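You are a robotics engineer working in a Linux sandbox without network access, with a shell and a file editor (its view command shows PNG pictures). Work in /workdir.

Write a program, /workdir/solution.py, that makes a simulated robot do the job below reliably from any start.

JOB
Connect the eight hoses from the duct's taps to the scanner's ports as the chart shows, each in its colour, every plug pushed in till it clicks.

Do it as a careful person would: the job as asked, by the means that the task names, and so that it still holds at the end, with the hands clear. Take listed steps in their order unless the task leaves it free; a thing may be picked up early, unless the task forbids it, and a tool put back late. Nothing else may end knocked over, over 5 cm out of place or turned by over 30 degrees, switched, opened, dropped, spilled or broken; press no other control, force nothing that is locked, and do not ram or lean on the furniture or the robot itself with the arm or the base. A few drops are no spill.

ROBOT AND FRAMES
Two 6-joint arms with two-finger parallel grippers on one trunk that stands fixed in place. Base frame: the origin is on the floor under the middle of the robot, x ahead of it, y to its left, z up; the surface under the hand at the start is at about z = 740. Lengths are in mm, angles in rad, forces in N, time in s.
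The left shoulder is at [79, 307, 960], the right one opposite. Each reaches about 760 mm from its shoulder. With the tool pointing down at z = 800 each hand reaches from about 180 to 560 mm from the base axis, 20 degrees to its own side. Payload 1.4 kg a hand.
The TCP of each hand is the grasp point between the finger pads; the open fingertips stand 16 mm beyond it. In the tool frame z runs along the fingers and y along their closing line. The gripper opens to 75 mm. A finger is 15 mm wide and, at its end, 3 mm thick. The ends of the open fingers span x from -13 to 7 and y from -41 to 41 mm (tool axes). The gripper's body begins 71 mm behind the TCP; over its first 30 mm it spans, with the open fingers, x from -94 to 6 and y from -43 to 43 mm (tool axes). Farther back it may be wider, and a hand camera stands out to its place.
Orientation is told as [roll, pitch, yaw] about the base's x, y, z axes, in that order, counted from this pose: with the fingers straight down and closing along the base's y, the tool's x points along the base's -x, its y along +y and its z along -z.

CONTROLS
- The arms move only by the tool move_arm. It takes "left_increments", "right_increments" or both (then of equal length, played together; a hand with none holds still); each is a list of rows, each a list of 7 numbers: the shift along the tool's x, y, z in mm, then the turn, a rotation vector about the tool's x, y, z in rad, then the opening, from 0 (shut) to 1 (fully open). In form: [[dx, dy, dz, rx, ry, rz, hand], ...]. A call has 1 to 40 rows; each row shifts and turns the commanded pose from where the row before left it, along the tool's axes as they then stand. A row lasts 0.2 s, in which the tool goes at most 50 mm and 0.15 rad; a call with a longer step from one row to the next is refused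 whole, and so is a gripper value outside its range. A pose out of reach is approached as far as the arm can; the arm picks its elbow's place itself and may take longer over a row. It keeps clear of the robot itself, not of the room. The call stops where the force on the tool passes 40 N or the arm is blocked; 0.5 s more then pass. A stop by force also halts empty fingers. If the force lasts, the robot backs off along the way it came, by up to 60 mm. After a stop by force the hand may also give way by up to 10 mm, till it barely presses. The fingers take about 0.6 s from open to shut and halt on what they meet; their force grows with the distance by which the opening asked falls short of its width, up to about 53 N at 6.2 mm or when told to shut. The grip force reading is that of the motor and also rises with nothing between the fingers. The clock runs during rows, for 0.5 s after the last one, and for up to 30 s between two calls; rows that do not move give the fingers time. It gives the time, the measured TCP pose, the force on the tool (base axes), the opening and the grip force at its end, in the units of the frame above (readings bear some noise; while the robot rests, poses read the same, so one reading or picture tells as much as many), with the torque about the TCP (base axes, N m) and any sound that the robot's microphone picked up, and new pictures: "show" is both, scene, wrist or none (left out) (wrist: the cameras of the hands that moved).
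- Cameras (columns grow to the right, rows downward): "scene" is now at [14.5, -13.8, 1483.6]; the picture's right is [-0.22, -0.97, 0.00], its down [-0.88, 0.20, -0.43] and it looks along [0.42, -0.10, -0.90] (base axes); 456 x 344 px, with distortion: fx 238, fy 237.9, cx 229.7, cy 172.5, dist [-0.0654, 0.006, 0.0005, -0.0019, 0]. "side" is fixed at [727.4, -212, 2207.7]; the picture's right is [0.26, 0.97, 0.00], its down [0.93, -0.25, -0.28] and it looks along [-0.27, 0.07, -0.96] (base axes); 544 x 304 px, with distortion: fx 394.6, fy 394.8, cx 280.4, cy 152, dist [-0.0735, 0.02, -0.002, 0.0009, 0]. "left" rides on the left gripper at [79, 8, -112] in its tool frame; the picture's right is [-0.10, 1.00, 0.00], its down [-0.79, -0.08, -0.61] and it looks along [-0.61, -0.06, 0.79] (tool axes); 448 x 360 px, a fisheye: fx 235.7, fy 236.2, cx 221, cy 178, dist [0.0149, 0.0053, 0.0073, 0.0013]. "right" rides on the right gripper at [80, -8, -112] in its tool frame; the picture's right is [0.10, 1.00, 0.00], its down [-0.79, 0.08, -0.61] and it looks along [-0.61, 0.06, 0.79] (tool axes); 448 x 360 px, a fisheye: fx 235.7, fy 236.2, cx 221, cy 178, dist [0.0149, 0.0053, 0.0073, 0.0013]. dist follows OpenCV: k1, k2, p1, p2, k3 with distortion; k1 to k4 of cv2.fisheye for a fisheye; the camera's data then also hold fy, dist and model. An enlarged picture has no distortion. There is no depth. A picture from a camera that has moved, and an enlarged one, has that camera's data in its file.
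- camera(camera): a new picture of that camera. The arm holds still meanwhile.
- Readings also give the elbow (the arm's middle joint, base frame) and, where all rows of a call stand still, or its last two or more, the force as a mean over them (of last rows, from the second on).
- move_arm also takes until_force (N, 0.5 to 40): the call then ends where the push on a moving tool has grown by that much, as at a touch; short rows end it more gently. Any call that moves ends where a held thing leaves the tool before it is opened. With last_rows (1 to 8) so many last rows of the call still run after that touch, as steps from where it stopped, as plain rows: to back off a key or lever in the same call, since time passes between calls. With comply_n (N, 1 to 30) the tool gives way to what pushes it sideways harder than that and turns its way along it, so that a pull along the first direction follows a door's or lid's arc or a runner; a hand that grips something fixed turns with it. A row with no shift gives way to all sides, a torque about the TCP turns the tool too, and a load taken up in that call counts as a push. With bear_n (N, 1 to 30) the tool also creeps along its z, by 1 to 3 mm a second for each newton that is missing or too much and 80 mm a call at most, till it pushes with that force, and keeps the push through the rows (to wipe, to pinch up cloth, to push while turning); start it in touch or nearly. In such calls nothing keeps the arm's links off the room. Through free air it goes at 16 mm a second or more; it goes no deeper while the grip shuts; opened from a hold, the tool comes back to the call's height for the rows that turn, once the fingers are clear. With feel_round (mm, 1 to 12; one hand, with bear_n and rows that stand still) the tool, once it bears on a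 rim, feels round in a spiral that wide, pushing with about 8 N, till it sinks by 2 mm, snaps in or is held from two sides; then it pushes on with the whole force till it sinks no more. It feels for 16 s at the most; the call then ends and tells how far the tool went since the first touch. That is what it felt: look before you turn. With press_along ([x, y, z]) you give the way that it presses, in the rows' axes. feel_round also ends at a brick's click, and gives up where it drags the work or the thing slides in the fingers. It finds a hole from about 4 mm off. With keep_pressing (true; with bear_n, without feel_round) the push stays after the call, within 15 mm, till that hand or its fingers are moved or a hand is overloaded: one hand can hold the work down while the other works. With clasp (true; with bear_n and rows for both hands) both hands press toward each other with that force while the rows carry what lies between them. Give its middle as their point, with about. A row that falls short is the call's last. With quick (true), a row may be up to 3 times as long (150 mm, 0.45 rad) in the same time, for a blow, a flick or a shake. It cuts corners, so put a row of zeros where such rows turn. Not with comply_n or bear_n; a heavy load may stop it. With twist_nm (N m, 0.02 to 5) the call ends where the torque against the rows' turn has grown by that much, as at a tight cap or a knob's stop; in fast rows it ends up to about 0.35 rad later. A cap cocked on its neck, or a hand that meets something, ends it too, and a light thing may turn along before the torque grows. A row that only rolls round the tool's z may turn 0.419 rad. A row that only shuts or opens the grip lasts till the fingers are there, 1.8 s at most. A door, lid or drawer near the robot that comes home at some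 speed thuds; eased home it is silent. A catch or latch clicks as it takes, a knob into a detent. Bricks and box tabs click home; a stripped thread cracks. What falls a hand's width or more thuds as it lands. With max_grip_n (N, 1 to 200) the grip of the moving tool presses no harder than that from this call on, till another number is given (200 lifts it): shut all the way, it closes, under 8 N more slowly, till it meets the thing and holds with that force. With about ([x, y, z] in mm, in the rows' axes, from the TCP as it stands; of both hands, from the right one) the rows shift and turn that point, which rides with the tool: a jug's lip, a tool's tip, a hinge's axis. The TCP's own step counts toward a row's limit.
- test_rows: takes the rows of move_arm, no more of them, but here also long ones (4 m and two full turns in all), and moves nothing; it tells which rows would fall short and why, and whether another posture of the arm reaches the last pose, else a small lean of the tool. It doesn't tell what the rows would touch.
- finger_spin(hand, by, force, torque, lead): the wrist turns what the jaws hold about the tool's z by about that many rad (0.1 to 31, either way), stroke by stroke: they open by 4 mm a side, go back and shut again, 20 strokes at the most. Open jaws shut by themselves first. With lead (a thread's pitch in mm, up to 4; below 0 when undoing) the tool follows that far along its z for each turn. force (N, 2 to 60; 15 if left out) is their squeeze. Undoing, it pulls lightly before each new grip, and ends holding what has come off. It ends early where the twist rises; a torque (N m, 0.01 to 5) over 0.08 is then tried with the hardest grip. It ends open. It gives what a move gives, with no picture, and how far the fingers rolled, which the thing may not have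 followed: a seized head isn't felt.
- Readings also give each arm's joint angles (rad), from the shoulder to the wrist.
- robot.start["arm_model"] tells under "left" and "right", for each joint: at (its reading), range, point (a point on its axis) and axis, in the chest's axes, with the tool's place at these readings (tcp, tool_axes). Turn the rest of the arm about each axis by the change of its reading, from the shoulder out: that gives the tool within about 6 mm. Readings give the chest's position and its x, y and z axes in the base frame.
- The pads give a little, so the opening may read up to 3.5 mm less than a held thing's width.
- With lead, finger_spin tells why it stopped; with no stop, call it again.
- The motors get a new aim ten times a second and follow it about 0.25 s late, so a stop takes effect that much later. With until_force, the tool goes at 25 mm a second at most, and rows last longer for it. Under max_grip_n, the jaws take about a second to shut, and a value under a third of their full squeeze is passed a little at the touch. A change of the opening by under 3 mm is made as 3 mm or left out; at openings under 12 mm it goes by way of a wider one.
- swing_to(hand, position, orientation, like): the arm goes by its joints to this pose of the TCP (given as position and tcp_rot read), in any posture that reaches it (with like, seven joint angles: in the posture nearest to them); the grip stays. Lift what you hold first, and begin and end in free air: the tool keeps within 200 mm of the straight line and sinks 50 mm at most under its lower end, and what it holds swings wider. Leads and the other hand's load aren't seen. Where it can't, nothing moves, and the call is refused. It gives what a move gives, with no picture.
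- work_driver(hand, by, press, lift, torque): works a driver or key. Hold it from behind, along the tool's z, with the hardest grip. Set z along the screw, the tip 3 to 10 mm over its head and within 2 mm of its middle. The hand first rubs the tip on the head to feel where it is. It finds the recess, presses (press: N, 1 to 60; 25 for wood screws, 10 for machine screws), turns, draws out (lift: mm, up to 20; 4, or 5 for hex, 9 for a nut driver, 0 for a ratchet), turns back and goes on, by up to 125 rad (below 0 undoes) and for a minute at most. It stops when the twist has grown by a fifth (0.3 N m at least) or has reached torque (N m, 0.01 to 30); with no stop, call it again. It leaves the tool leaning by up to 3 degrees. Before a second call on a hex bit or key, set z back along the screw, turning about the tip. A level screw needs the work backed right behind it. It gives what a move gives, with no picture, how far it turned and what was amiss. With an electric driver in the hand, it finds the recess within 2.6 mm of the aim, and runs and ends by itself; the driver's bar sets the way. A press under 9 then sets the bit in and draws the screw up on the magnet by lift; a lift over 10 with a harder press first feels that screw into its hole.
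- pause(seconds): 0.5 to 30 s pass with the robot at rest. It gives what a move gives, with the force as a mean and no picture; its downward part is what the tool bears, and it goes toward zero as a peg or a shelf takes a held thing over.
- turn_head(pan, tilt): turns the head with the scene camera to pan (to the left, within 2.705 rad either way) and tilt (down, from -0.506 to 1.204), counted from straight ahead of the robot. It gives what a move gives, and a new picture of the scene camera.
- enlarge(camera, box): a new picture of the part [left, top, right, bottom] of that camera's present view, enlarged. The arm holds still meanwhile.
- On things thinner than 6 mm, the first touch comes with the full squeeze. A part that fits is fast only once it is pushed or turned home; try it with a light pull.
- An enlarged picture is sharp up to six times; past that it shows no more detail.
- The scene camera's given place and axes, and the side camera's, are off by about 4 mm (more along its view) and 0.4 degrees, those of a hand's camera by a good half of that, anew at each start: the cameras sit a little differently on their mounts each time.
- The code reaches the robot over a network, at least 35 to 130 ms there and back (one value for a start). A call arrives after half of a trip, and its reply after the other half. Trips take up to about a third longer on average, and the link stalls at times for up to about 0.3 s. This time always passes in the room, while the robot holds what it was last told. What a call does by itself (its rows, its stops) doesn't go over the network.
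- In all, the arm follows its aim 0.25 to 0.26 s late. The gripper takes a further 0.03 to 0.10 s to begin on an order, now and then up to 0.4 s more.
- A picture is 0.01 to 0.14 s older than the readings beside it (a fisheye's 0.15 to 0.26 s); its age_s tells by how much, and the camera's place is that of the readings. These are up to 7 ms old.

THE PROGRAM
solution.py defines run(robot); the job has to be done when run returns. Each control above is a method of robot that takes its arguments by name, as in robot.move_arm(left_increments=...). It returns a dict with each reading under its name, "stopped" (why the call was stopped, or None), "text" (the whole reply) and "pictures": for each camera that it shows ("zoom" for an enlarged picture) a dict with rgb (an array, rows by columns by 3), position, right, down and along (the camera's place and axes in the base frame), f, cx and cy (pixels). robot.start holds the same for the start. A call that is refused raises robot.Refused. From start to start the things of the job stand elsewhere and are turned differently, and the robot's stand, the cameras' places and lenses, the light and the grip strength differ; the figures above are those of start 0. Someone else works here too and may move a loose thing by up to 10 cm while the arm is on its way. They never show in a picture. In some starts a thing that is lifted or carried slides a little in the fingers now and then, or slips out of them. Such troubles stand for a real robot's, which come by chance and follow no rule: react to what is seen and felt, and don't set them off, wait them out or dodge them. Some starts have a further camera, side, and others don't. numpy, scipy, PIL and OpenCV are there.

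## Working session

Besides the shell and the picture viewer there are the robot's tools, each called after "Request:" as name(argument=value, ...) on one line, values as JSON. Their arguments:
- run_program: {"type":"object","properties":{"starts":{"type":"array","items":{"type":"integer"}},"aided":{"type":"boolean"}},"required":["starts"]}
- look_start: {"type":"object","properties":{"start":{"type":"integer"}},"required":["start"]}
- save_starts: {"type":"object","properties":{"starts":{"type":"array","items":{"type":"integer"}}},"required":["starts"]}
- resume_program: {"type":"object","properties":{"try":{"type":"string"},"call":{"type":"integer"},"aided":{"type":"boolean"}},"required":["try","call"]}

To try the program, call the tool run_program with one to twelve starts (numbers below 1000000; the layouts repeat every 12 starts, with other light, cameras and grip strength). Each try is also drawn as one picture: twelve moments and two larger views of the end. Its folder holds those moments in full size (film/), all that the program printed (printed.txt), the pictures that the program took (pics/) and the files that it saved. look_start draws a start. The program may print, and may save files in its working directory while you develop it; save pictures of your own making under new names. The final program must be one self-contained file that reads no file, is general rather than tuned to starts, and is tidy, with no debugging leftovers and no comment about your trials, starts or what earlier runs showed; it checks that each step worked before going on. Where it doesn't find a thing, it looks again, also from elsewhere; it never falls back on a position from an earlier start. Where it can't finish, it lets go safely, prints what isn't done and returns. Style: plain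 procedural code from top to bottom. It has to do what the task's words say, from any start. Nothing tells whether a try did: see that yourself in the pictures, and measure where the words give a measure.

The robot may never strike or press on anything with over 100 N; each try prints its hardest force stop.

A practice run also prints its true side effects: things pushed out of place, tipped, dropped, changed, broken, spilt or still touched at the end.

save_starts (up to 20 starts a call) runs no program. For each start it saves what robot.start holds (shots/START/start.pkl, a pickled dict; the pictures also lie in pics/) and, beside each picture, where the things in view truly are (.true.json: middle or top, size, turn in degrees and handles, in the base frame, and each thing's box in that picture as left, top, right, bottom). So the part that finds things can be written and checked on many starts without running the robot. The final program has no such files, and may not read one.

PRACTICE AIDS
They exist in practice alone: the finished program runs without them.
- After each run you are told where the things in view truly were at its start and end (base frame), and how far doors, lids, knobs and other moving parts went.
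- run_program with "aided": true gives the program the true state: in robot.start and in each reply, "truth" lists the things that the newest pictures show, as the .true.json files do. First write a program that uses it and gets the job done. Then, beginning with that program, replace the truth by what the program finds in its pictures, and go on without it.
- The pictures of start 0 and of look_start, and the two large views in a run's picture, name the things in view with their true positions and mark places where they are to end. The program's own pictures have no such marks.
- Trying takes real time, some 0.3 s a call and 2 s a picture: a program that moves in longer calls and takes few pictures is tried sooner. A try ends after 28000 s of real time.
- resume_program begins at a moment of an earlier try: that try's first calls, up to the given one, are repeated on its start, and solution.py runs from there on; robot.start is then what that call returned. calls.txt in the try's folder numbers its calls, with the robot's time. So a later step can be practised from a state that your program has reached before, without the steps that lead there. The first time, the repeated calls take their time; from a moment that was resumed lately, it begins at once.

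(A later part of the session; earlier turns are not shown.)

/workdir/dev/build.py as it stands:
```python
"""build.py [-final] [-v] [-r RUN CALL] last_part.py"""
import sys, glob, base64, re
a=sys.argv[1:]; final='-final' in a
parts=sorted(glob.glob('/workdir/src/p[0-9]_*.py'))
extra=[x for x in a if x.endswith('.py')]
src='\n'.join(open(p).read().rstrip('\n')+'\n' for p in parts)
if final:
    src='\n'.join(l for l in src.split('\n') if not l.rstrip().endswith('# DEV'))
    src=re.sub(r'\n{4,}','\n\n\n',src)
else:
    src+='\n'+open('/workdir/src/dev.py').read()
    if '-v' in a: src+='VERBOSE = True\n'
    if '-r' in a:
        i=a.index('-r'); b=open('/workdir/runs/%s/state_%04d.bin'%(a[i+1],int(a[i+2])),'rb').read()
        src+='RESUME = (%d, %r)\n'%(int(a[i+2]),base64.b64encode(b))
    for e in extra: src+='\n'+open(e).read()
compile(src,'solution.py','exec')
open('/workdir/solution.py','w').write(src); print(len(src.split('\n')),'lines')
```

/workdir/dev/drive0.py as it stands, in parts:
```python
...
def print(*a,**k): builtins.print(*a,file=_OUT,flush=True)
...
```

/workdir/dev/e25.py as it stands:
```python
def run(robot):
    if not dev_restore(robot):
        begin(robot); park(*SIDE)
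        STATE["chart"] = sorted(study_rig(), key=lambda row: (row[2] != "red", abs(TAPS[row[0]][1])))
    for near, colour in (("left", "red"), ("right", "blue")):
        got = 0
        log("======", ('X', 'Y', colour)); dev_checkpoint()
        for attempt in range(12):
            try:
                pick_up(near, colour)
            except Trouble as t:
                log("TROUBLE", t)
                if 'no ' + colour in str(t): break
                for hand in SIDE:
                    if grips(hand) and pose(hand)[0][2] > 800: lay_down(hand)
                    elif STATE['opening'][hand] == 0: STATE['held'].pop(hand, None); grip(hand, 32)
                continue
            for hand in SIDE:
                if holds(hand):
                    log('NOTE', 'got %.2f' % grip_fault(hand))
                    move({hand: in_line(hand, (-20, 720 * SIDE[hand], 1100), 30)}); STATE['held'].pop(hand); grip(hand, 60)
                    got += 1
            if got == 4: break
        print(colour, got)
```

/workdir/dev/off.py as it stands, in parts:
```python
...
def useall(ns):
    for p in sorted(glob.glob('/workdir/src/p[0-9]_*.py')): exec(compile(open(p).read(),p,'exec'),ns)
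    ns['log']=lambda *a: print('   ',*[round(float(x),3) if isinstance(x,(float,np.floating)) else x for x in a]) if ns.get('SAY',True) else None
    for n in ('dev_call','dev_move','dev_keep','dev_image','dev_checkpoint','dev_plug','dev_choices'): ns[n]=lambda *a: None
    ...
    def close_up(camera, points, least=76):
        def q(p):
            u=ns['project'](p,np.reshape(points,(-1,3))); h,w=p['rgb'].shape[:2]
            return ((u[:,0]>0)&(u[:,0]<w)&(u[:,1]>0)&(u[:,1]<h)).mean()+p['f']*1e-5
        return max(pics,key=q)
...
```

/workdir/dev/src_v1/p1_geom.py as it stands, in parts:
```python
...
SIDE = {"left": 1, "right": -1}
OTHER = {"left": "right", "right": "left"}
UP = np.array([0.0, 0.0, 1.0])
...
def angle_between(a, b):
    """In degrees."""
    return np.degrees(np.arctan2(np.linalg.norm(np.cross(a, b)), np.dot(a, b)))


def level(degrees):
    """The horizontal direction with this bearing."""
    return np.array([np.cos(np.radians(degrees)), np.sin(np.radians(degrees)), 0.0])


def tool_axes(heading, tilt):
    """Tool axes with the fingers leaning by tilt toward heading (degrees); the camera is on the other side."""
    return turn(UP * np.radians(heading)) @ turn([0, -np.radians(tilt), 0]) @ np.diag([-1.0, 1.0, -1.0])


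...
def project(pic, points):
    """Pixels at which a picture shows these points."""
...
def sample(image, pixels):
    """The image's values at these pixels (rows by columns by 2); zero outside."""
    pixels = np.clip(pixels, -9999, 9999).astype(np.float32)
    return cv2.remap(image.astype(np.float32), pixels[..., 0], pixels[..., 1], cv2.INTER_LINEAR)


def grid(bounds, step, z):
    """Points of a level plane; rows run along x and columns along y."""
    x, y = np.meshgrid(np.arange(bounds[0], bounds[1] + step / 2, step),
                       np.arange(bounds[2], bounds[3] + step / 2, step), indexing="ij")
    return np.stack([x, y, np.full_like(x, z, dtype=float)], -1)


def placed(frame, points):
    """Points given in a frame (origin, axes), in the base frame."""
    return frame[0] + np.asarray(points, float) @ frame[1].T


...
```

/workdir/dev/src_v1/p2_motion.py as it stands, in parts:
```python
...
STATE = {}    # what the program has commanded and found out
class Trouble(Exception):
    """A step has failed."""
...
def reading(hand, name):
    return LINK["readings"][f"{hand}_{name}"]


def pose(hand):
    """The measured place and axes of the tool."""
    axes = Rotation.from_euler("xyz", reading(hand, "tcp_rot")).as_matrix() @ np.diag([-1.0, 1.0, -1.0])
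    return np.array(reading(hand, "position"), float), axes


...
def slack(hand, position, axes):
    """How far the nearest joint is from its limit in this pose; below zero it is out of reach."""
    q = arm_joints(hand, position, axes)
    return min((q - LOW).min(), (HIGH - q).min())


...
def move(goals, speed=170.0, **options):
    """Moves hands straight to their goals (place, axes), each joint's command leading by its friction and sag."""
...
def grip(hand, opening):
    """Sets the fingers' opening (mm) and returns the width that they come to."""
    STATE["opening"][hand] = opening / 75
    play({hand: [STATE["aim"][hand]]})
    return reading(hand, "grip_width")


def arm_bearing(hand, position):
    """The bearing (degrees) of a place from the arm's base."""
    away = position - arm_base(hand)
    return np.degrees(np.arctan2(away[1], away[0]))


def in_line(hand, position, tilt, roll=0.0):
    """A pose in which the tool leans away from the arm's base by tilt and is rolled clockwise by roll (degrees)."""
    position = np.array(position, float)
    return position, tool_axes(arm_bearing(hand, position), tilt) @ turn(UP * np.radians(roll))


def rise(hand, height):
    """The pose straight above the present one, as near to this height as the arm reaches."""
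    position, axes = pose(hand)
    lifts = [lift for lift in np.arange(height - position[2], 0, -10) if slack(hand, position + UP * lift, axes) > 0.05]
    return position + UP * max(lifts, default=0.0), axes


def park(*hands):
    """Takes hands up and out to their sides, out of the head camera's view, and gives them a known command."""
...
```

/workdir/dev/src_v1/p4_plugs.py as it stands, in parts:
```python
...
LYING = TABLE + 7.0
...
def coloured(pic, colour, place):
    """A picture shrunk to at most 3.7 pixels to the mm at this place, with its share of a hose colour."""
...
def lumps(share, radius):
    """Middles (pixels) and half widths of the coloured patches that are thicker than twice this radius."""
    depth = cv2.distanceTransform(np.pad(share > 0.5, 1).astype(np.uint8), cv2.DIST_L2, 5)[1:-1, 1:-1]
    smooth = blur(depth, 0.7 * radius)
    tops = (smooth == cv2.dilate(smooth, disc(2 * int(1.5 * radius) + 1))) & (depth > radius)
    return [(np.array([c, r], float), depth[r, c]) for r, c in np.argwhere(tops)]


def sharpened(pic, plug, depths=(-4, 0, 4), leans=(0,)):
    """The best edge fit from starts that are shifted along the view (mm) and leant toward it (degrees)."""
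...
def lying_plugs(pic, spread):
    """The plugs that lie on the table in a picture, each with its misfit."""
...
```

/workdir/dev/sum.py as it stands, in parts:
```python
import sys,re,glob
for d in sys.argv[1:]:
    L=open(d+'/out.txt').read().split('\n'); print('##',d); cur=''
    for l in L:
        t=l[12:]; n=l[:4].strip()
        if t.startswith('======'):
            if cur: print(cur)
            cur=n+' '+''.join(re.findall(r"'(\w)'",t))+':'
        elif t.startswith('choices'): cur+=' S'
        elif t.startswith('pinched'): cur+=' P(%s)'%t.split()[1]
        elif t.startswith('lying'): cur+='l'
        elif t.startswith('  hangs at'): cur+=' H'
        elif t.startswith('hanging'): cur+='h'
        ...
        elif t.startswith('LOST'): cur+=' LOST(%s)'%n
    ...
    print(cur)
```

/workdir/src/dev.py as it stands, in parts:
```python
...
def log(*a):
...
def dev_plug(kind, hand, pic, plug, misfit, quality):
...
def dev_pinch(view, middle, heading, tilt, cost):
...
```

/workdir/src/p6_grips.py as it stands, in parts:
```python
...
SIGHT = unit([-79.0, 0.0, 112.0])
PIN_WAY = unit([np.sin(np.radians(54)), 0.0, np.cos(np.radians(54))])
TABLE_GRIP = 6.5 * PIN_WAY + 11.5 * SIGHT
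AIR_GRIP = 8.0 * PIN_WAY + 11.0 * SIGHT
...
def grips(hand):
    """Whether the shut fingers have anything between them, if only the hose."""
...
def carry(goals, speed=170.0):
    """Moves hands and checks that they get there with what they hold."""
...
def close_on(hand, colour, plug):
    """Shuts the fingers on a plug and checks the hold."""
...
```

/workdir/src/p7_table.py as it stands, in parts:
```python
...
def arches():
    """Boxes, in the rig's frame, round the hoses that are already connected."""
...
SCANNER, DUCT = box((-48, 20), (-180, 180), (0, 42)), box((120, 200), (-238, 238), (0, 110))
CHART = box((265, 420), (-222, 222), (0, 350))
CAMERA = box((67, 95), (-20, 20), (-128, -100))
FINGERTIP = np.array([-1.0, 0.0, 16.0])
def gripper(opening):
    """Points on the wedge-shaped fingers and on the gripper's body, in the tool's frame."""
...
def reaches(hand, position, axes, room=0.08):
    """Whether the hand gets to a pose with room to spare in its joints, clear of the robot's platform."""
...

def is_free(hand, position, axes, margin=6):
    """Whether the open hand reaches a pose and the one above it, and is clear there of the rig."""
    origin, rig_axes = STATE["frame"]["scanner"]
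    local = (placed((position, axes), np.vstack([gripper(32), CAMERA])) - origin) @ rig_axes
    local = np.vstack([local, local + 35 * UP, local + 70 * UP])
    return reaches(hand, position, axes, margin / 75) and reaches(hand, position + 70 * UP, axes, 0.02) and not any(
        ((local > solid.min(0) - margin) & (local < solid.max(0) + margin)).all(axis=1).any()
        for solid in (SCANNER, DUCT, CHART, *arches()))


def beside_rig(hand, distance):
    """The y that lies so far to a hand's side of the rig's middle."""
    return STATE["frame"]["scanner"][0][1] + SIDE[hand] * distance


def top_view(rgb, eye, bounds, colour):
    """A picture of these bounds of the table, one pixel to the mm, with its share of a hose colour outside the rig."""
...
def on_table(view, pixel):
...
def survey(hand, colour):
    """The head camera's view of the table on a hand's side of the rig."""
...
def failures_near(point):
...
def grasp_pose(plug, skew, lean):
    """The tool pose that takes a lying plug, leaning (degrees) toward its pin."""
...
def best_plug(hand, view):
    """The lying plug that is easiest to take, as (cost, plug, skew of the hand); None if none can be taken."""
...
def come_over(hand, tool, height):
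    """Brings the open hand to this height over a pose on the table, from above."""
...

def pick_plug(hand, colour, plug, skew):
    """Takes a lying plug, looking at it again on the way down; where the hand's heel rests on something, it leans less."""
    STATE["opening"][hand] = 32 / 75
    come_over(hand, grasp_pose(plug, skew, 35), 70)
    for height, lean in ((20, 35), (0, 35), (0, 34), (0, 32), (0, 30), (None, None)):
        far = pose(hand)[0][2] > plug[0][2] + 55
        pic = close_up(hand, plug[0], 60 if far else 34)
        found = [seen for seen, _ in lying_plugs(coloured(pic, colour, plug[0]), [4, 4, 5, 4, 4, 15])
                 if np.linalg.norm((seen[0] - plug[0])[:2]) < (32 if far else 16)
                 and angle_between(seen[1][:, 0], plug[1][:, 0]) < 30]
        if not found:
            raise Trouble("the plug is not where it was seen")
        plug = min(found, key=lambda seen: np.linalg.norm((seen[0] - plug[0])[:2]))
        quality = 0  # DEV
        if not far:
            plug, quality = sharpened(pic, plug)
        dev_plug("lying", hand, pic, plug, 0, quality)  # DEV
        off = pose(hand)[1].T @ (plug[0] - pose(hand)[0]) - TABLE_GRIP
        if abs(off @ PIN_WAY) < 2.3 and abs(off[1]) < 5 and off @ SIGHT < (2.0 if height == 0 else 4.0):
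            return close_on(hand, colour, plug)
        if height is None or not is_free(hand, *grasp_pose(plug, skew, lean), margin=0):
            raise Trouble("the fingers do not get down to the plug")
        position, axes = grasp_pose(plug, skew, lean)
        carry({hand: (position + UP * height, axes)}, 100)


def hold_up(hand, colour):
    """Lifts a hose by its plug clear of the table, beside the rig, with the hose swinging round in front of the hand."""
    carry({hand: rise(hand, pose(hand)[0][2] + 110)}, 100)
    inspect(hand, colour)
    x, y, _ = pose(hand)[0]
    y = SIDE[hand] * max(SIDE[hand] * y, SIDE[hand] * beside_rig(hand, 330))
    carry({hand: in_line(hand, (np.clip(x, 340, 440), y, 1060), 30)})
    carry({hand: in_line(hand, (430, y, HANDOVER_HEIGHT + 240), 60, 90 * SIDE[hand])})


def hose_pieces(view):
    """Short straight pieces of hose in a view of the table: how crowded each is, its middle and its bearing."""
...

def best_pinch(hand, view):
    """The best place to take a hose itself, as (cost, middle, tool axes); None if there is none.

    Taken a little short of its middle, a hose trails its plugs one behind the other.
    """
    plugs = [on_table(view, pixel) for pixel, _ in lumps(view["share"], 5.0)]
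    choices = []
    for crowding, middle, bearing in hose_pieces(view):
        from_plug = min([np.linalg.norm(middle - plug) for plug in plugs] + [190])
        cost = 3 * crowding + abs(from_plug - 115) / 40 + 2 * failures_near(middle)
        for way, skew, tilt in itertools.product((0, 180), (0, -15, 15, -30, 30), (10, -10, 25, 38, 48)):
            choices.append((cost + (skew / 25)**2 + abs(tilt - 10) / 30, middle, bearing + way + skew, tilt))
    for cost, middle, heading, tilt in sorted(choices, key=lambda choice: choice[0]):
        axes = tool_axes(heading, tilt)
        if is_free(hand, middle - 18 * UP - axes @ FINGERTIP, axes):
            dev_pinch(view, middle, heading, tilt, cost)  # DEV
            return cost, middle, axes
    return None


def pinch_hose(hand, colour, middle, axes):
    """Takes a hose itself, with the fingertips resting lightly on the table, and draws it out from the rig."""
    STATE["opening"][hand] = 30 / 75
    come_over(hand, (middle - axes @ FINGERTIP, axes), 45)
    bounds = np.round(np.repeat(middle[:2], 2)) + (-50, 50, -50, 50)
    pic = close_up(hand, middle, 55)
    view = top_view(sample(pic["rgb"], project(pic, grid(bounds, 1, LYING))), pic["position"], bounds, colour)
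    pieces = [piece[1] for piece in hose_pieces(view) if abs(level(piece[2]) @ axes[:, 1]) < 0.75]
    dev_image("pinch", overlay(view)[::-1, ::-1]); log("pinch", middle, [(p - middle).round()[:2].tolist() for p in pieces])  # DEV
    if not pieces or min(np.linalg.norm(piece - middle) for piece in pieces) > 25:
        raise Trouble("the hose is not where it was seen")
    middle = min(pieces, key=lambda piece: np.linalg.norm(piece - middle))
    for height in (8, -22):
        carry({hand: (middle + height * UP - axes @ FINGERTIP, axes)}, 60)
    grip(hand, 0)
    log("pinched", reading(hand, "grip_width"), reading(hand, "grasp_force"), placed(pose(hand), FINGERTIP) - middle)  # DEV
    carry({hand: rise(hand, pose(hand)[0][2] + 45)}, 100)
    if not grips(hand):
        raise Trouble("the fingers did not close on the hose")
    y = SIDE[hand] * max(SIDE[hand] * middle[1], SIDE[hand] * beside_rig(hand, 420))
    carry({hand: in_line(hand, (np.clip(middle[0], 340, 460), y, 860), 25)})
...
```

```bash
cd /workdir; python3 dev/sum.py runs/035_start* | sed 's/ S/\n   S/g' | cut -c1-200; grep -E "choices|hose at|pinched" runs/035_start9/out.txt | cut -c1-230; python3 montage.py tmp/m.png 8 0.47 $(ls runs/035_start9/*_table.jpg)
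```

```text
## runs/035_start4
13 XY:
   Slllll <got 0.87> (36 thud)
   Sllll <got 0.66> (59 thud)
   Slllll <got 0.85> (84 thud)
   Sllll <got 1.14> (107 thud)
107 XY:
   Sllllll <got 0.73> (134 thud)
   Sllllll <got 0.73> (161 thud)
   Sllllll !181[the fingers do not get down to the plug]
   Sllllll <got 1.09> (209 thud)
   S P(3.1)
   S P(3.7) !245[a place is out of reach]
   S P(3.4) !266[a place is out of reach]
   S P(3.4) !287[a place is out of reach]
   S P(3.7) !308[a place is out of reach]
   S P(3.7) !329[a place is out of reach]
   S P(4.1)
   Sllllll !376[the fingers do not get down to the plug]
## runs/035_start9
13 XY:
   Slll (27 thud left the tool) !27[an arm was held up]
   Slll <got 0.47> (50 thud)
   Slll <got 0.44> (71 thud)
   Sll !83[the fingers do not get down to the plug]
   S P(3.6)
   S P(3.8)
   S P(3.8)
   Slll <got 0.68> (168 thud)
   S P(3.8)
   Slll <got 0.98> (210 thud)
210 XY:
   S P(3.6)
   Sllllll <got 0.58> (258 thud)
   S P(3.6)
   S P(3.6)
   Slllll <got 1.10> (325 thud)
   S P(3.8)
   S P(3.4)
   S !377[the hose is not where it was seen]
   S P(2.9)
   S P(3.6)
   S P(2.9)
   S P(4.1)
  18   11.2 choices (333 323 b284 s0: 0.5) (393 333 b275 s0: 0.5) (435 337 b275 s0: 0.5) (293 312 b285 s0: 0.5) (644 252 b307 s-12: 2.5) (563 366 b270 s12: 5.5)
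  36   40.9 choices (393 333 b275 s0: 0.5) (435 337 b275 s0: 0.5) (293 312 b280 s0: 0.5) (644 252 b307 s-12: 2.5) (328 313 b275 s0: 3.0) (563 366 b270 s12: 5.4)
  57   84.1 choices (293 312 b280 s0: 0.5) (328 313 b275 s0: 0.6) (644 252 b307 s-12: 2.5) (563 366 b270 s12: 5.4)
  78  126.6 choices (644 252 b307 s-12: 2.5) (563 366 b269 s12: 5.5)
  91  148.8 choices (644 252 b307 s-12: 5.0) (563 366 b270 s12: 5.4)
  91  148.8 hose at [605. 301. 747.] 315 25 1.79
  97  163.1 pinched 3.6 52.0 [ 1.82 -1.98 -1.78]
 112  184.4 choices (372 378 b134 s0: 6.6) (452 258 b284 s-6: 7.7) (477 265 b311 s-12: 11.8)
 112  184.4 hose at [336. 552. 747.] 0 10 0.111
 118  196.2 pinched 3.8 52.0 [ 1.98  5.11 -4.45]
 133  218.1 choices (452 258 b283 s0: 7.6) (477 265 b310 s-12: 12.0)
 133  218.1 hose at [477. 511. 747.] 0 10 0.075
 139  230.0 pinched 3.8 51.8 [ 1.59  1.16 -5.08]
 154  251.4 choices (408 460 b332 s0: 0.8) (450 258 b273 s0: 6.7) (477 263 b302 s-6: 10.6)
 175  293.4 choices (450 258 b273 s0: 6.5) (477 263 b303 s-6: 10.6)
 175  293.4 hose at [421. 412. 747.] 0 10 0.522
 181  304.4 pinched 3.8 51.9 [-1.    1.46 -6.52]
 196  324.5 choices (322 409 b266 s0: 0.8) (493 496 b333 s-6: 1.5)
 217  363.0 choices (312 -239 b119 s-6: 4.4) (348 -219 b118 s12: 7.1) (420 -344 b268 s0: 7.2) (483 -274 b78 s12: 9.3) (372 -323 b100 s-6: 11.8) (417 -317 b96 s12: 13.0)
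 217  363.0 hose at [ 412. -478.  747.] 0 10 0.516
 223  378.2 pinched 3.6 52.3 [-0.33  5.87 -4.78]
 238  399.1 choices (313 -237 b140 s0: 0.7) (345 -212 b140 s6: 1.0) (403 -410 b54 s0: 4.1) (453 -319 b82 s12: 7.0) (421 -430 b62 s0: 8.8) (490 -282 b88 s12: 11.4) (469 -278 b75 s0: 11.7)
 265  444.3 choices (403 -410 b54 s0: 4.1) (469 -278 b75 s0: 6.5) (421 -430 b62 s0: 8.8) (490 -282 b88 s0: 9.2)
 265  444.3 hose at [ 330. -498.  747.] 45 10 0.07
 271  457.3 pinched 3.6 51.9 [ 5.41 -5.02 -4.98]
 286  479.7 choices (468 -279 b78 s0: 6.1) (490 -282 b90 s0: 9.1)
 286  479.7 hose at [ 354. -472.  747.] 345 10 0.01
 292  491.9 pinched 3.6 52.2 [ -3.61 -10.54  -5.49]
 307  512.0 choices (444 -445 b60 s0: 3.2) (469 -280 b84 s0: 6.2) (490 -281 b95 s0: 9.3)
 332  557.2 choices (469 -280 b84 s0: 6.0) (491 -281 b96 s0: 9.1)
 332  557.2 hose at [ 453. -396.  747.] 75 10 0.0
 338  570.1 pinched 3.8 52.1 [ 5.83 -0.79 -5.48]
 353  592.4 choices 
 353  592.4 hose at [ 396. -540.  747.] 315 10 0.057
 359  603.9 pinched 3.4 51.8 [-7.81 -5.4  -5.59]
 374  624.5 choices 
 374  624.5 hose at [ 383. -585.  747.] 315 10 0.024
 385  637.0 choices 
 385  637.0 hose at [ 397. -507.  747.] 330 10 0.097
 391  647.8 pinched 2.9 51.8 [-4.89 -9.39 -5.58]
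 406  667.9 choices 
 406  667.9 hose at [ 408. -570.  747.] 0 10 0.082
 412  679.7 pinched 3.6 51.3 [ 0.09 -9.63 -4.95]
 427  701.2 choices 
 427  701.2 hose at [ 393. -587.  747.] 315 10 0.005
 433  712.1 pinched 2.9 51.9 [-5.78 -4.57 -4.7 ]
 448  732.6 choices 
 448  732.6 hose at [ 380. -425.  747.] 15 10 0.093
 454  743.5 pinched 4.1 52.3 [  2.88 -10.19  -5.77]
```

View /workdir/tmp/m.png

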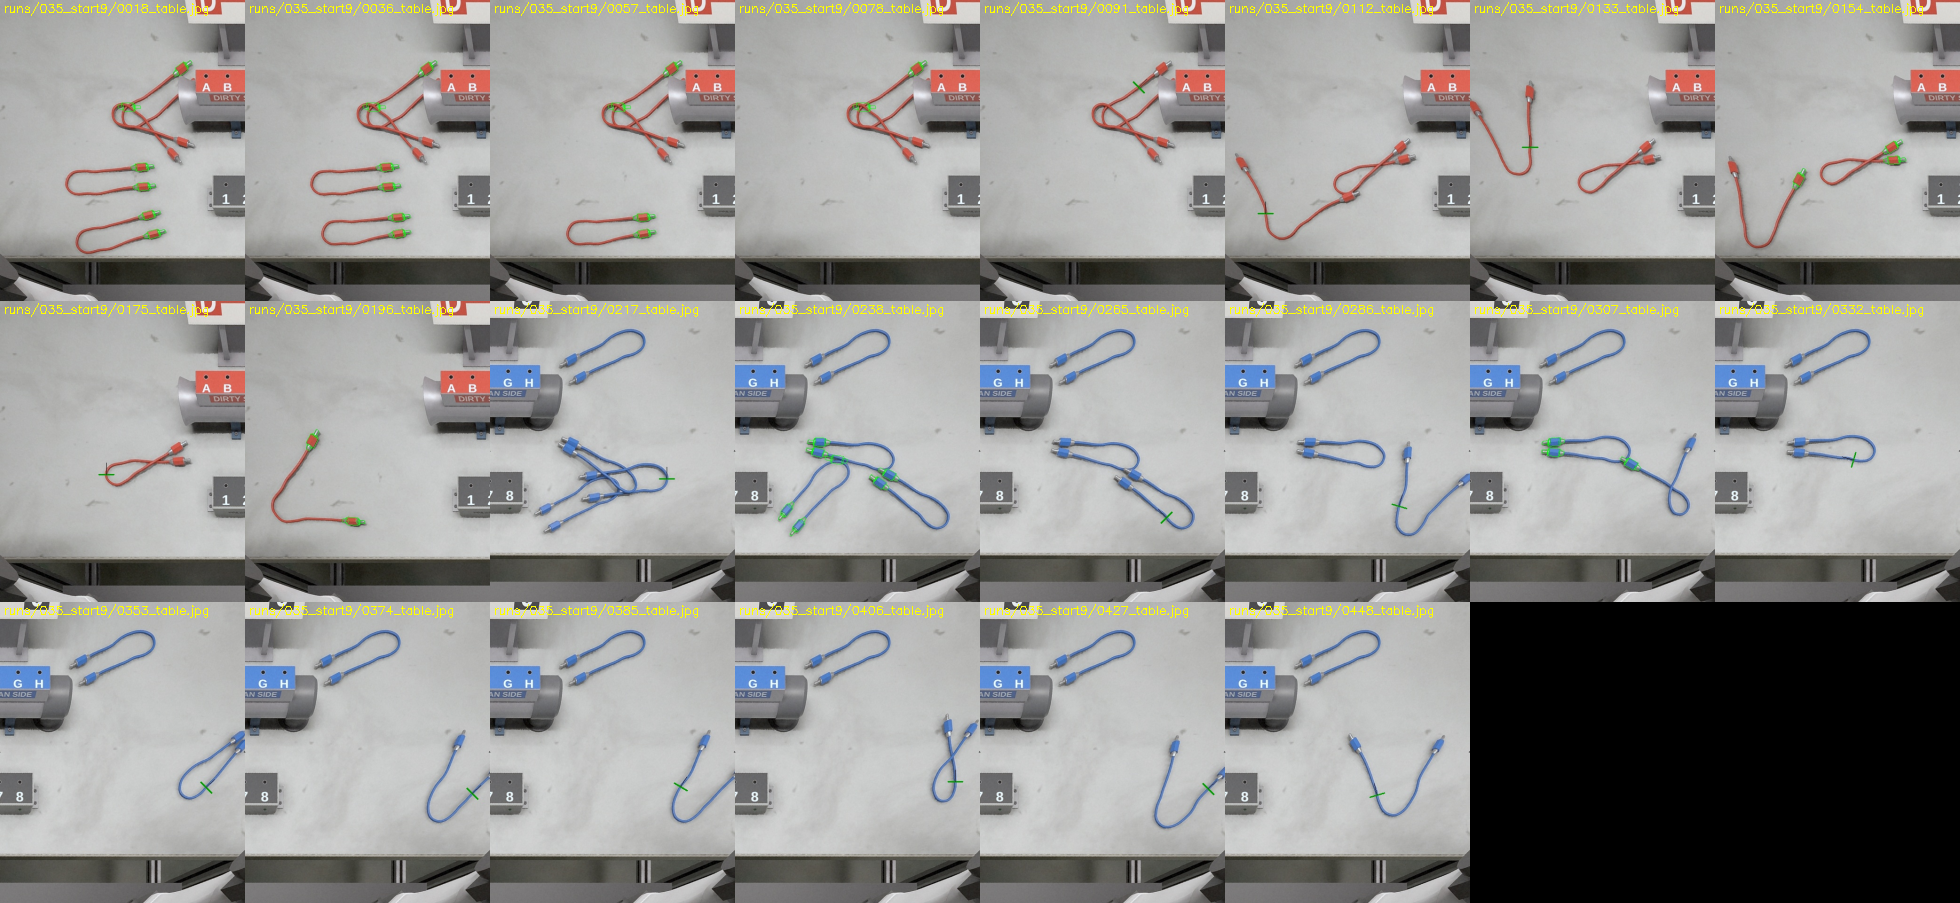

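```bash
cd /workdir; sed -n 1,400p runs/035_start9/out.txt | awk '$1>=18 && $1<=30' | cut -c1-200; grep -E "^ *(2[0-9]|3[01]) " runs/035_start9/calls.txt | cut -c1-150; for s in 4 9; do grep -E "lying|held|choices|TROUBLE" runs/035_start$s/out.txt | awk '{ if ($3=="choices") printf "\n%s %s:", "'$s'", $1; else if ($3=="lying"||$3=="held") {for(i=1;i<=NF;i++) {if($i=="pin") p=$(i+1); if($i=="dep") d=$(i+1); if($i=="th") t=$(i+1)}; printf " %s%.0f/%.1f/%.0f", ($3=="held"?"H":""), p,d,t} }' | grep "/"; done
```

```text
  18   11.2 choices (333 323 b284 s0: 0.5) (393 333 b275 s0: 0.5) (435 337 b275 s0: 0.5) (293 312 b285 s0: 0.5) (644 252 b307 s-12: 2.5) (563 366 b270 s12: 5.5)
  21   22.9 lying l [337. 327. 743.] pin 5.9 y -4.7 dep 85.5 th 54.2 side -4.9 roll 6 mis 0.00 q 0.00 w 32.4
  23   25.4 lying l [338. 328. 745.] pin 4.6 y -2.1 dep 29.7 th 55.7 side -0.6 roll 1 mis 0.00 q 0.89 w 32.4
  25   27.1 lying l [339. 328. 744.] pin 6.2 y -1.6 dep 12.4 th 55.5 side 0.2 roll 1 mis 0.00 q 0.93 w 32.4
  27   28.7   !! move_arm ['heard: thud', 'stopped in row 7 (left hand): the held thing left the tool; the commanded pose is now the measured one']
  27   30.5 TROUBLE an arm was held up
20 22.9 s move_arm
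21 23.0 s enlarge
22 25.4 s move_arm
23 25.5 s enlarge
24 27.1 s move_arm
25 27.2 s enlarge
26 28.7 s move_arm
27 30.5 s move_arm
28 31.5 s move_arm
29 33.3 s move_arm
30 39.1 s move_arm
31 39.9 s swing_to
4 18: 16/78.8/55 2/29.2/59 4/13.2/59 4/13.2/59 7/12.1/61 H8/12.5/62
4 43: 17/78.0/55 4/29.7/59 3/13.0/59 6/12.6/60 H6/12.4/60
4 66: 12/77.3/54 3/29.3/59 3/13.4/59 4/13.1/60 5/12.9/61 H5/12.5/62
4 91: 12/75.6/56 8/16.9/60 7/15.9/60 8/13.3/61 H7/16.9/64
4 114: 7/87.9/55 6/31.0/56 7/14.5/56 6/14.1/56 6/13.9/58 5/13.8/60 H4/13.7/60
4 141: 10/85.3/55 4/31.3/56 5/13.8/56 5/14.6/56 5/14.1/58 5/13.7/60 H4/12.9/60
4 168: 14/84.8/54 5/30.6/57 4/14.2/56 4/14.2/56 4/13.9/58 3/14.2/61
4 189: 11/83.9/54 4/25.1/57 8/18.4/57 8/14.4/57 7/13.9/59 7/13.7/62 H9/11.5/64
4 363: 15/82.0/54 6/30.9/58 5/14.2/56 4/13.7/57 4/13.9/59 4/14.1/62
9 18: 6/85.5/54 5/29.7/56 6/12.4/56
9 36: 5/85.3/54 5/31.3/56 6/12.4/55 H6/12.5/55
9 57: 5/86.0/54 6/31.3/56 8/12.7/55 H7/12.3/55
9 78: 14/85.6/54 8/29.4/57
9 154: 8/80.8/56 7/30.9/60 6/12.3/60 H6/12.3/60
9 196: 3/87.8/58 6/27.9/62 9/12.2/63 H8/12.2/63
9 238: 9/92.1/53 12/29.5/54 8/14.8/54 8/14.3/54 8/14.1/56 7/13.8/58 H7/13.3/59
9 307: -5/86.9/57 4/33.7/59 7/17.7/59 7/16.6/60 7/13.1/64 H7/12.2/64
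```

```bash
cd /workdir; awk '$1>=209 && $1<=268' runs/035_start4/out.txt | cut -c1-200;  python3 montage.py tmp/m.png 8 0.47 $(ls runs/035_start4/*_table.jpg | tail -10) $(ls runs/035_start4/*_pinch.jpg | head -3)
```

```text
 209  343.5   !! move_arm ['heard: thud, thud']
 211  350.4   parked right [ 3. -4.  2.  5. -5. -3.]
 216  351.5 choices 
 216  351.5 hose at [ 712. -415.  747.] 315 48 2.444
 219  358.5 pinch [ 712. -415.  747.] [[-26.0, 49.0], [-24.0, 40.0], [-20.0, 30.0], [-11.0, 7.0], [-6.0, -3.0], [-3.0, -13.0], [17.0, 49.0], [19.0, 38.0], [28.0, 26.0], [34.0, 18.0], [3.0, -29.0], [-1
 221  361.8   move r [ 697. -409.  735.] err [ 8.6  1.  16.5] [-0.4 -1.8 -0.1] sag [ 2 27  5  3 -2 -4] F [-1.1, 0.8, 1.9]
 222  362.7 pinched 3.1 56.0 [ 8.63 -0.37 -5.26]
 223  364.3   move r [ 706. -409.  796.] err [-10.6   0.9 -30.6] [ 0.2  3.2 -0.3] sag [ 2 -7  6 -6 -2 -4] F [0.3, 0.1, -1.3]
 232  383.4   parked right [ 4. -3.  9. -3. -4. -4.]
 237  384.4 choices 
 237  384.4 hose at [ 413. -630.  747.] 315 10 0.108
 240  390.1 pinch [ 413. -630.  747.] [[-35.0, 26.0], [-21.0, 14.0], [-14.0, 7.0], [-6.0, -2.0], [7.0, -12.0], [18.0, -15.0], [32.0, 35.0], [37.0, 27.0], [-28.0, 20.0], [27.0, 43.0], [39.0, 18.0], [-4
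 242  393.5   move r [ 404. -629.  741.] err [ 0.3  1.5 16.3] [-0.  -0.   0.3] sag [  0  30  -5 -20   1   0] F [-3.1, 2.5, 7.0]
 243  394.5 pinched 3.7 55.9 [ 0.98  0.71 -5.67]
 244  396.1   move r [ 405. -629.  802.] err [ -1.2   2.2 -16.6] [ 1.   1.1 -0. ] sag [  0   2   0 -15   1   0] F [0.0, 0.8, -0.5]
 245  397.7 TROUBLE a place is out of reach
 253  415.1   parked right [-1. -3.  5.  1.  2.  5.]
 258  416.1 choices 
 258  416.1 hose at [ 419. -572.  747.] 315 10 0.247
 261  421.6 pinch [ 419. -572.  747.] [[-20.0, 13.0], [-13.0, 6.0], [0.0, -11.0], [6.0, -25.0], [7.0, -50.0], [7.0, -40.0], [-36.0, 26.0], [-5.0, -3.0], [-29.0, 20.0], [-43.0, 32.0]]
 263  425.1   move r [ 411. -572.  741.] err [-0.7  1.2 15.7] [-0.2 -0.  -0.1] sag [ -1  27   9 -24   1   1] F [-2.6, 0.8, 10.0]
 264  426.1 pinched 3.4 56.5 [ 0.21  0.51 -6.47]
 265  427.6   move r [ 412. -572.  801.] err [ -3.6   2.6 -17.3] [ 1.   1.3 -0.1] sag [ -1   1   5 -14   1   1] F [-1.3, -0.5, -1.3]
 266  429.2 TROUBLE a place is out of reach
```

View /workdir/tmp/m.png

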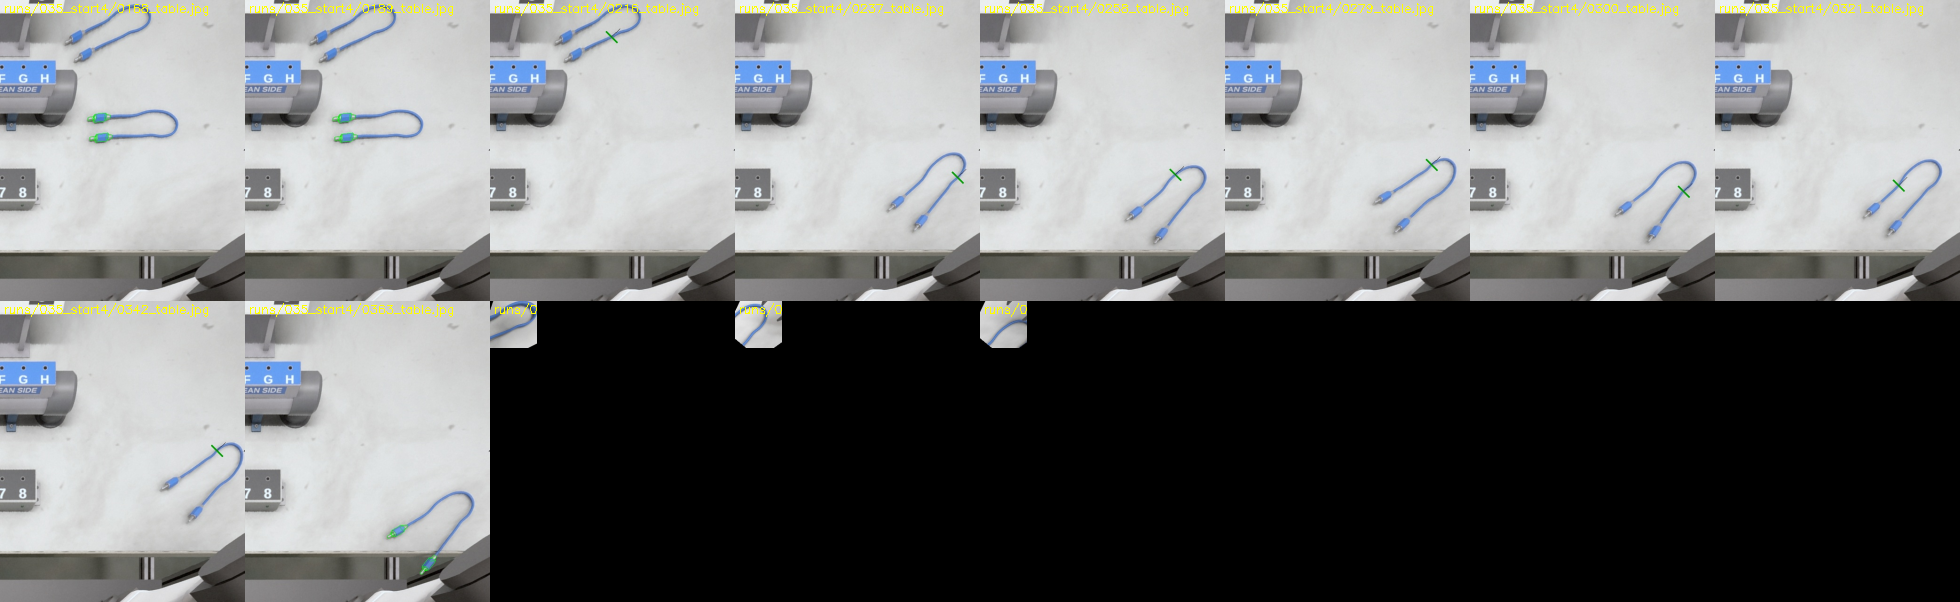

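```bash
cd /workdir; python3 - <<'E'
s=open('/workdir/src/p7_table.py').read()
def sub(a,b,new):
    global s
    i=s.index(a); j=s.index(b,i) if b else len(s)
    s=s[:i]+new+s[j:]
sub('def is_free','def beside_rig','''def clears_rig(position, axes, margin):
    """Whether the open hand can come straight down to a pose and stay so far (mm) from the rig."""
    origin, rig_axes = STATE["frame"]["scanner"]
    local = (placed((position, axes), np.vstack([gripper(32), CAMERA])) - origin) @ rig_axes
    local = np.vstack([local, local + 35 * UP, local + 70 * UP])
    return not any(((local > solid.min(0) - margin) & (local < solid.max(0) + margin)).all(axis=1).any()
                   for solid in (SCANNER, DUCT, CHART, *arches()))


def is_free(hand, position, axes):
    """Whether the hand can come down to a pose, even if that turns out to lie a little farther off."""
    farther = position + 12 * level(arm_bearing(hand, position))
    return (reaches(hand, position, axes) and clears_rig(position, axes, 6)
            and all(reaches(hand, farther + height * UP, axes, 0.02) for height in (0, 70)))


''')
sub('def pick_plug','def hold_up','''def find_lying(hand, colour, expected, reach):
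    """A lying plug as the hand's camera sees it, within reach (mm) of where it is expected."""
    pic = close_up(hand, expected[0], reach + 24)
    found = [(np.linalg.norm((plug[0] - expected[0])[:2]), plug)
             for plug, _ in lying_plugs(coloured(pic, colour, expected[0]), [4, 4, 5, 4, 4, 15])
             if angle_between(plug[1][:, 0], expected[1][:, 0]) < 30]
    distance, plug = min(found, key=lambda item: item[0], default=(np.inf, None))
    if distance > reach:
        raise Trouble("the plug is not where it was seen")
    quality = 0  # DEV
    if reach < 20:
        plug, quality = sharpened(pic, plug)
    dev_plug("lying", hand, pic, plug, 0, quality)  # DEV
    return plug


def pick_plug(hand, colour, plug, skew):
    """Takes a lying plug, looking at it again on the way down. If the hand's heel rests on something, it leans less."""
    STATE["opening"][hand] = 32 / 75
    lean, pin_angle = 35, 55.0
    come_over(hand, grasp_pose(plug, skew, lean), 70)
    plug = find_lying(hand, colour, plug, 34)
    for heights in ((20,), (0,), (6, 0), (6, 0), (6, 0)):
        position, axes = grasp_pose(plug, skew, lean)
        if not clears_rig(position, axes, 0):
            raise Trouble("the plug lies too near the rig")
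        for height in heights:
            carry({hand: (position + height * UP, axes)}, 100)
        plug = find_lying(hand, colour, plug, 14)
        off, pin = pose(hand)[1].T @ (plug[0] - pose(hand)[0]) - TABLE_GRIP, pose(hand)[1].T @ plug[1][:, 0]
        if abs(off @ PIN_WAY) < 3 and abs(off[1]) < 5 and off @ SIGHT < 3.3:
            return close_on(hand, colour, plug)
        if heights[-1] == 0 and off @ SIGHT >= 3.3:
            pin_angle += 2
        lean = np.clip(lean + np.degrees(np.arctan2(pin[0], pin[2])) - pin_angle, 28, 40)
    raise Trouble("the fingers do not get down to the plug")


''')
sub('def best_pinch',None,'''def best_pinch(hand, view):
    """The best way to take a hose itself, close behind a plug: its cost, the place, the tool's axes and the way to the plug."""
    plugs = [on_table(view, pixel) for pixel, _ in lumps(view["share"], 5.5)]
    choices = []
    for (crowding, middle, bearing), turned in itertools.product(hose_pieces(view), (0, 180)):
        way = level(bearing + turned)
        from_plug = min([abs(np.linalg.norm(plug - middle) - 85) / 35 + angle_between(plug - middle, way) / 20
                         for plug in plugs] + [4])
        cost = 3 * crowding + from_plug + 2 * failures_near(middle)
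        for back, skew, tilt in itertools.product((0, 180), (0, -15, 15, -30, 30), (10, -10, 25, 38, 48)):
            choices.append((cost + (skew / 25)**2 + abs(tilt - 10) / 30, middle, bearing + turned + back + skew, tilt, way))
    for cost, middle, heading, tilt, way in sorted(choices, key=lambda choice: choice[0]):
        axes = tool_axes(heading, tilt)
        if is_free(hand, middle - 14 * UP - axes @ FINGERTIP, axes):
            dev_pinch(view, middle, heading, tilt, cost)  # DEV
            return cost, middle, axes, way
    return None


def pinch_hose(hand, colour, middle, axes):
    """Takes a hose itself, with the fingertips resting lightly on the table."""
    STATE["opening"][hand] = 30 / 75
    come_over(hand, (middle - axes @ FINGERTIP, axes), 45)
    bounds = np.round(np.repeat(middle[:2], 2)) + (-50, 50, -50, 50)
    pic = close_up(hand, middle, 55)
    view = top_view(sample(pic["rgb"], project(pic, grid(bounds, 1, LYING))), pic["position"], bounds, colour)
    pieces = [piece[1] for piece in hose_pieces(view) if abs(level(piece[2]) @ axes[:, 1]) < 0.75]
    if not pieces or min(np.linalg.norm(piece - middle) for piece in pieces) > 25:
        raise Trouble("the hose is not where it was seen")
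    middle = min(pieces, key=lambda piece: np.linalg.norm(piece - middle))
    carry({hand: (middle + 8 * UP - axes @ FINGERTIP, axes)}, 80)
    sag = STATE["sag"][hand]
    carry({hand: (middle - 20 * UP - axes @ FINGERTIP, axes)}, 50)
    STATE["sag"][hand] = sag
    grip(hand, 0)
    log("pinched", reading(hand, "grip_width"), placed(pose(hand), FINGERTIP) - middle)  # DEV
    carry({hand: rise(hand, pose(hand)[0][2] + 40)}, 100)
    if not grips(hand):
        raise Trouble("the fingers did not close on the hose")


def lay_down(hand, x, plug_ahead):
    """Lays the hose that a hand holds beside the rig, turned so that the plug next to the fingers points inward.

    A hose that is still low down is first drawn out from the rig.
    """
    STATE["held"].pop(hand, None)
    path = [(400, 850)] if pose(hand)[0][2] < 850 else []
    for distance, z in path + [(350, 1080), (370, 950), (450, 778)]:
        place = np.array([x, beside_rig(hand, distance), z])
        headings = (-80, -70, -55) if plug_ahead else (80, 70, 55)
        poses = [(place, tool_axes(SIDE[hand] * heading, tilt * (-1 if plug_ahead else 1)))
                 for heading in headings for tilt in (10, 25, 0, 40)]
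        move({hand: next((tool for tool in poses if reaches(hand, *tool)), in_line(hand, place, 40))}, 140)
    grip(hand, 45)
    move({hand: rise(hand, 900)})


def free_lane(hand, view):
    """The x at which a hose is best laid down beside the rig."""
    def cost(x):
        lane = grid((x - 60, x + 60, *sorted((beside_rig(hand, 320), beside_rig(hand, 520)))), 1, LYING)
        return sample(view["share"], project(view, lane)).sum() + 3 * abs(x - 400)
    return min(range(340, 461, 20), key=cost)


def pick_up(near, colour):
    """Picks a hose of this colour up by a plug or, if no plug lies well, lays a hose anew."""
    park(*SIDE)
    for hand in (near, OTHER[near]):
        view = survey(hand, colour)
        plug = best_plug(hand, view)
        pinch = best_pinch(hand, view) if plug is None or plug[0] > 4 else None
        if pinch is not None and (plug is None or pinch[0] + 3 < plug[0]):
            _, middle, axes, way = pinch
            STATE["failed at"].append(middle)
            pinch_hose(hand, colour, middle, axes)
            lay_down(hand, free_lane(hand, view), way @ axes[:, 0] < 0)
            return
        if plug is not None:
            STATE["failed at"].append(plug[1][0])
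            pick_plug(hand, colour, *plug[1:])
            hold_up(hand, colour)
            STATE["failed at"].clear()
            return
    raise Trouble(f"no {colour} hose can be taken")
''')
open('/workdir/src/p7_table.py','w').write(s)
s=open('/workdir/src/p6_grips.py').read()
s=s.replace("TABLE_GRIP = 6.5 * PIN_WAY + 11.5 * SIGHT","TABLE_GRIP = 7.0 * PIN_WAY + 11.8 * SIGHT")
open('/workdir/src/p6_grips.py','w').write(s)
E
sed -i 's/lay_down(hand)$/lay_down(hand, 400, False)/' dev/e25.py
cat > dev/o16.py <<'E'
exec(open('/workdir/dev/off.py').read()); useall(globals())
STATE.update(mount={'left':(0,np.array([79.,8,-112])),'right':(0,np.array([80.,-8,-112]))})
for hand,ry in (('left',-160),('left',60),('right',-160),('right',60)):
  STATE['frame']={'scanner':(np.array([387.,ry,740]),np.eye(3))}
  for x in (340,400,460):
    for ahead in (True,False):
      o=[]
      for distance,z in [(400,850),(350, 1080), (370, 950), (450, 778)]:
        place = np.array([x, beside_rig(hand, distance), z])
        headings = (-80, -70, -55) if ahead else (80, 70, 55)
        o.append(next(((h,t) for h in headings for t in (10,25,0,40) if reaches(hand,place,tool_axes(SIDE[hand]*h,t*(-1 if ahead else 1)))),round(slack(hand,*in_line(hand,place,40)),2)))
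      print(hand,ry,x,ahead,o)
E
python3 dev/o16.py
```

```text
left -160 340 True [(-80, 10), np.float64(0.57), (-80, 10), (-80, 10)]
left -160 340 False [(80, 10), np.float64(0.57), (80, 10), (80, 10)]
left -160 400 True [(-80, 10), np.float64(0.62), (-80, 10), (-80, 10)]
left -160 400 False [(80, 10), np.float64(0.62), (80, 10), (80, 10)]
left -160 460 True [(-80, 10), np.float64(0.61), (-80, 0), (-80, 10)]
left -160 460 False [(80, 10), np.float64(0.61), (80, 10), (80, 10)]
left 60 340 True [(-80, 10), np.float64(0.57), (-80, 10), (-80, 10)]
left 60 340 False [(80, 10), (80, 40), (80, 10), (80, 10)]
left 60 400 True [(-80, 10), np.float64(0.62), (-80, 10), (-80, 10)]
left 60 400 False [(80, 10), (70, 40), (80, 10), (80, 10)]
left 60 460 True [(-80, 10), np.float64(0.61), (-80, 10), (-80, 10)]
left 60 460 False [(80, 10), (70, 40), (80, 10), (80, 10)]
right -160 340 True [(-80, 25), (-80, 40), (-80, 10), (-70, 10)]
right -160 340 False [(80, 10), (80, 25), (80, 10), (80, 10)]
right -160 400 True [(-80, 10), np.float64(0.62), (-80, 10), (-80, 25)]
right -160 400 False [(80, 10), (80, 40), (80, 10), (80, 10)]
right -160 460 True [(-80, 10), np.float64(0.58), (-80, 10), (-80, 10)]
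right -160 460 False [(80, 10), (80, 40), (80, 25), (80, 10)]
right 60 340 True [(-80, 10), np.float64(0.54), (-80, 10), (-80, 10)]
right 60 340 False [(80, 10), (55, 40), (80, 10), (80, 10)]
right 60 400 True [(-80, 10), np.float64(0.61), (-80, 10), (-80, 10)]
right 60 400 False [(80, 10), (55, 40), (80, 10), (80, 10)]
right 60 460 True [(-80, 10), np.float64(0.62), (-80, 10), (-80, 10)]
right 60 460 False [(80, 10), (55, 40), (80, 10), (80, 10)]
```

```bash
cd /workdir; python3 - <<'E'
s=open('/workdir/src/p7_table.py').read()
s=s.replace('''    path = [(400, 850)] if pose(hand)[0][2] < 850 else []
    for distance, z in path + [(350, 1080), (370, 950), (450, 778)]:''','''    for distance, z in ((400, 850) if pose(hand)[0][2] < 850 else (350, 1220), (360, 1010), (450, 778)):''')
s=s.replace("in_line(hand, place, 40))}, 140)","in_line(hand, place, 55))}, 140)")
open('/workdir/src/p7_table.py','w').write(s)
E
sed -i 's/\[(400,850),(350, 1080), (370, 950), (450, 778)\]/[(350,1220),(360,1010)]/; s/in_line(hand,place,40)/in_line(hand,place,55)/' dev/o16.py; python3 dev/o16.py | cut -c1-90 | grep 400; python3 dev/build.py dev/e25.py
```

```text
left -160 400 True [np.float64(0.42), np.float64(0.8)]
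left -160 400 False [np.float64(0.42), (55, 25)]
left 60 400 True [np.float64(0.42), (-80, 25)]
left 60 400 False [np.float64(0.42), (80, 10)]
right -160 400 True [np.float64(0.41), (-80, 25)]
right -160 400 False [np.float64(0.41), (80, 25)]
right 60 400 True [np.float64(0.41), np.float64(0.76)]
right 60 400 False [np.float64(0.41), (80, 25)]
1599 lines
```

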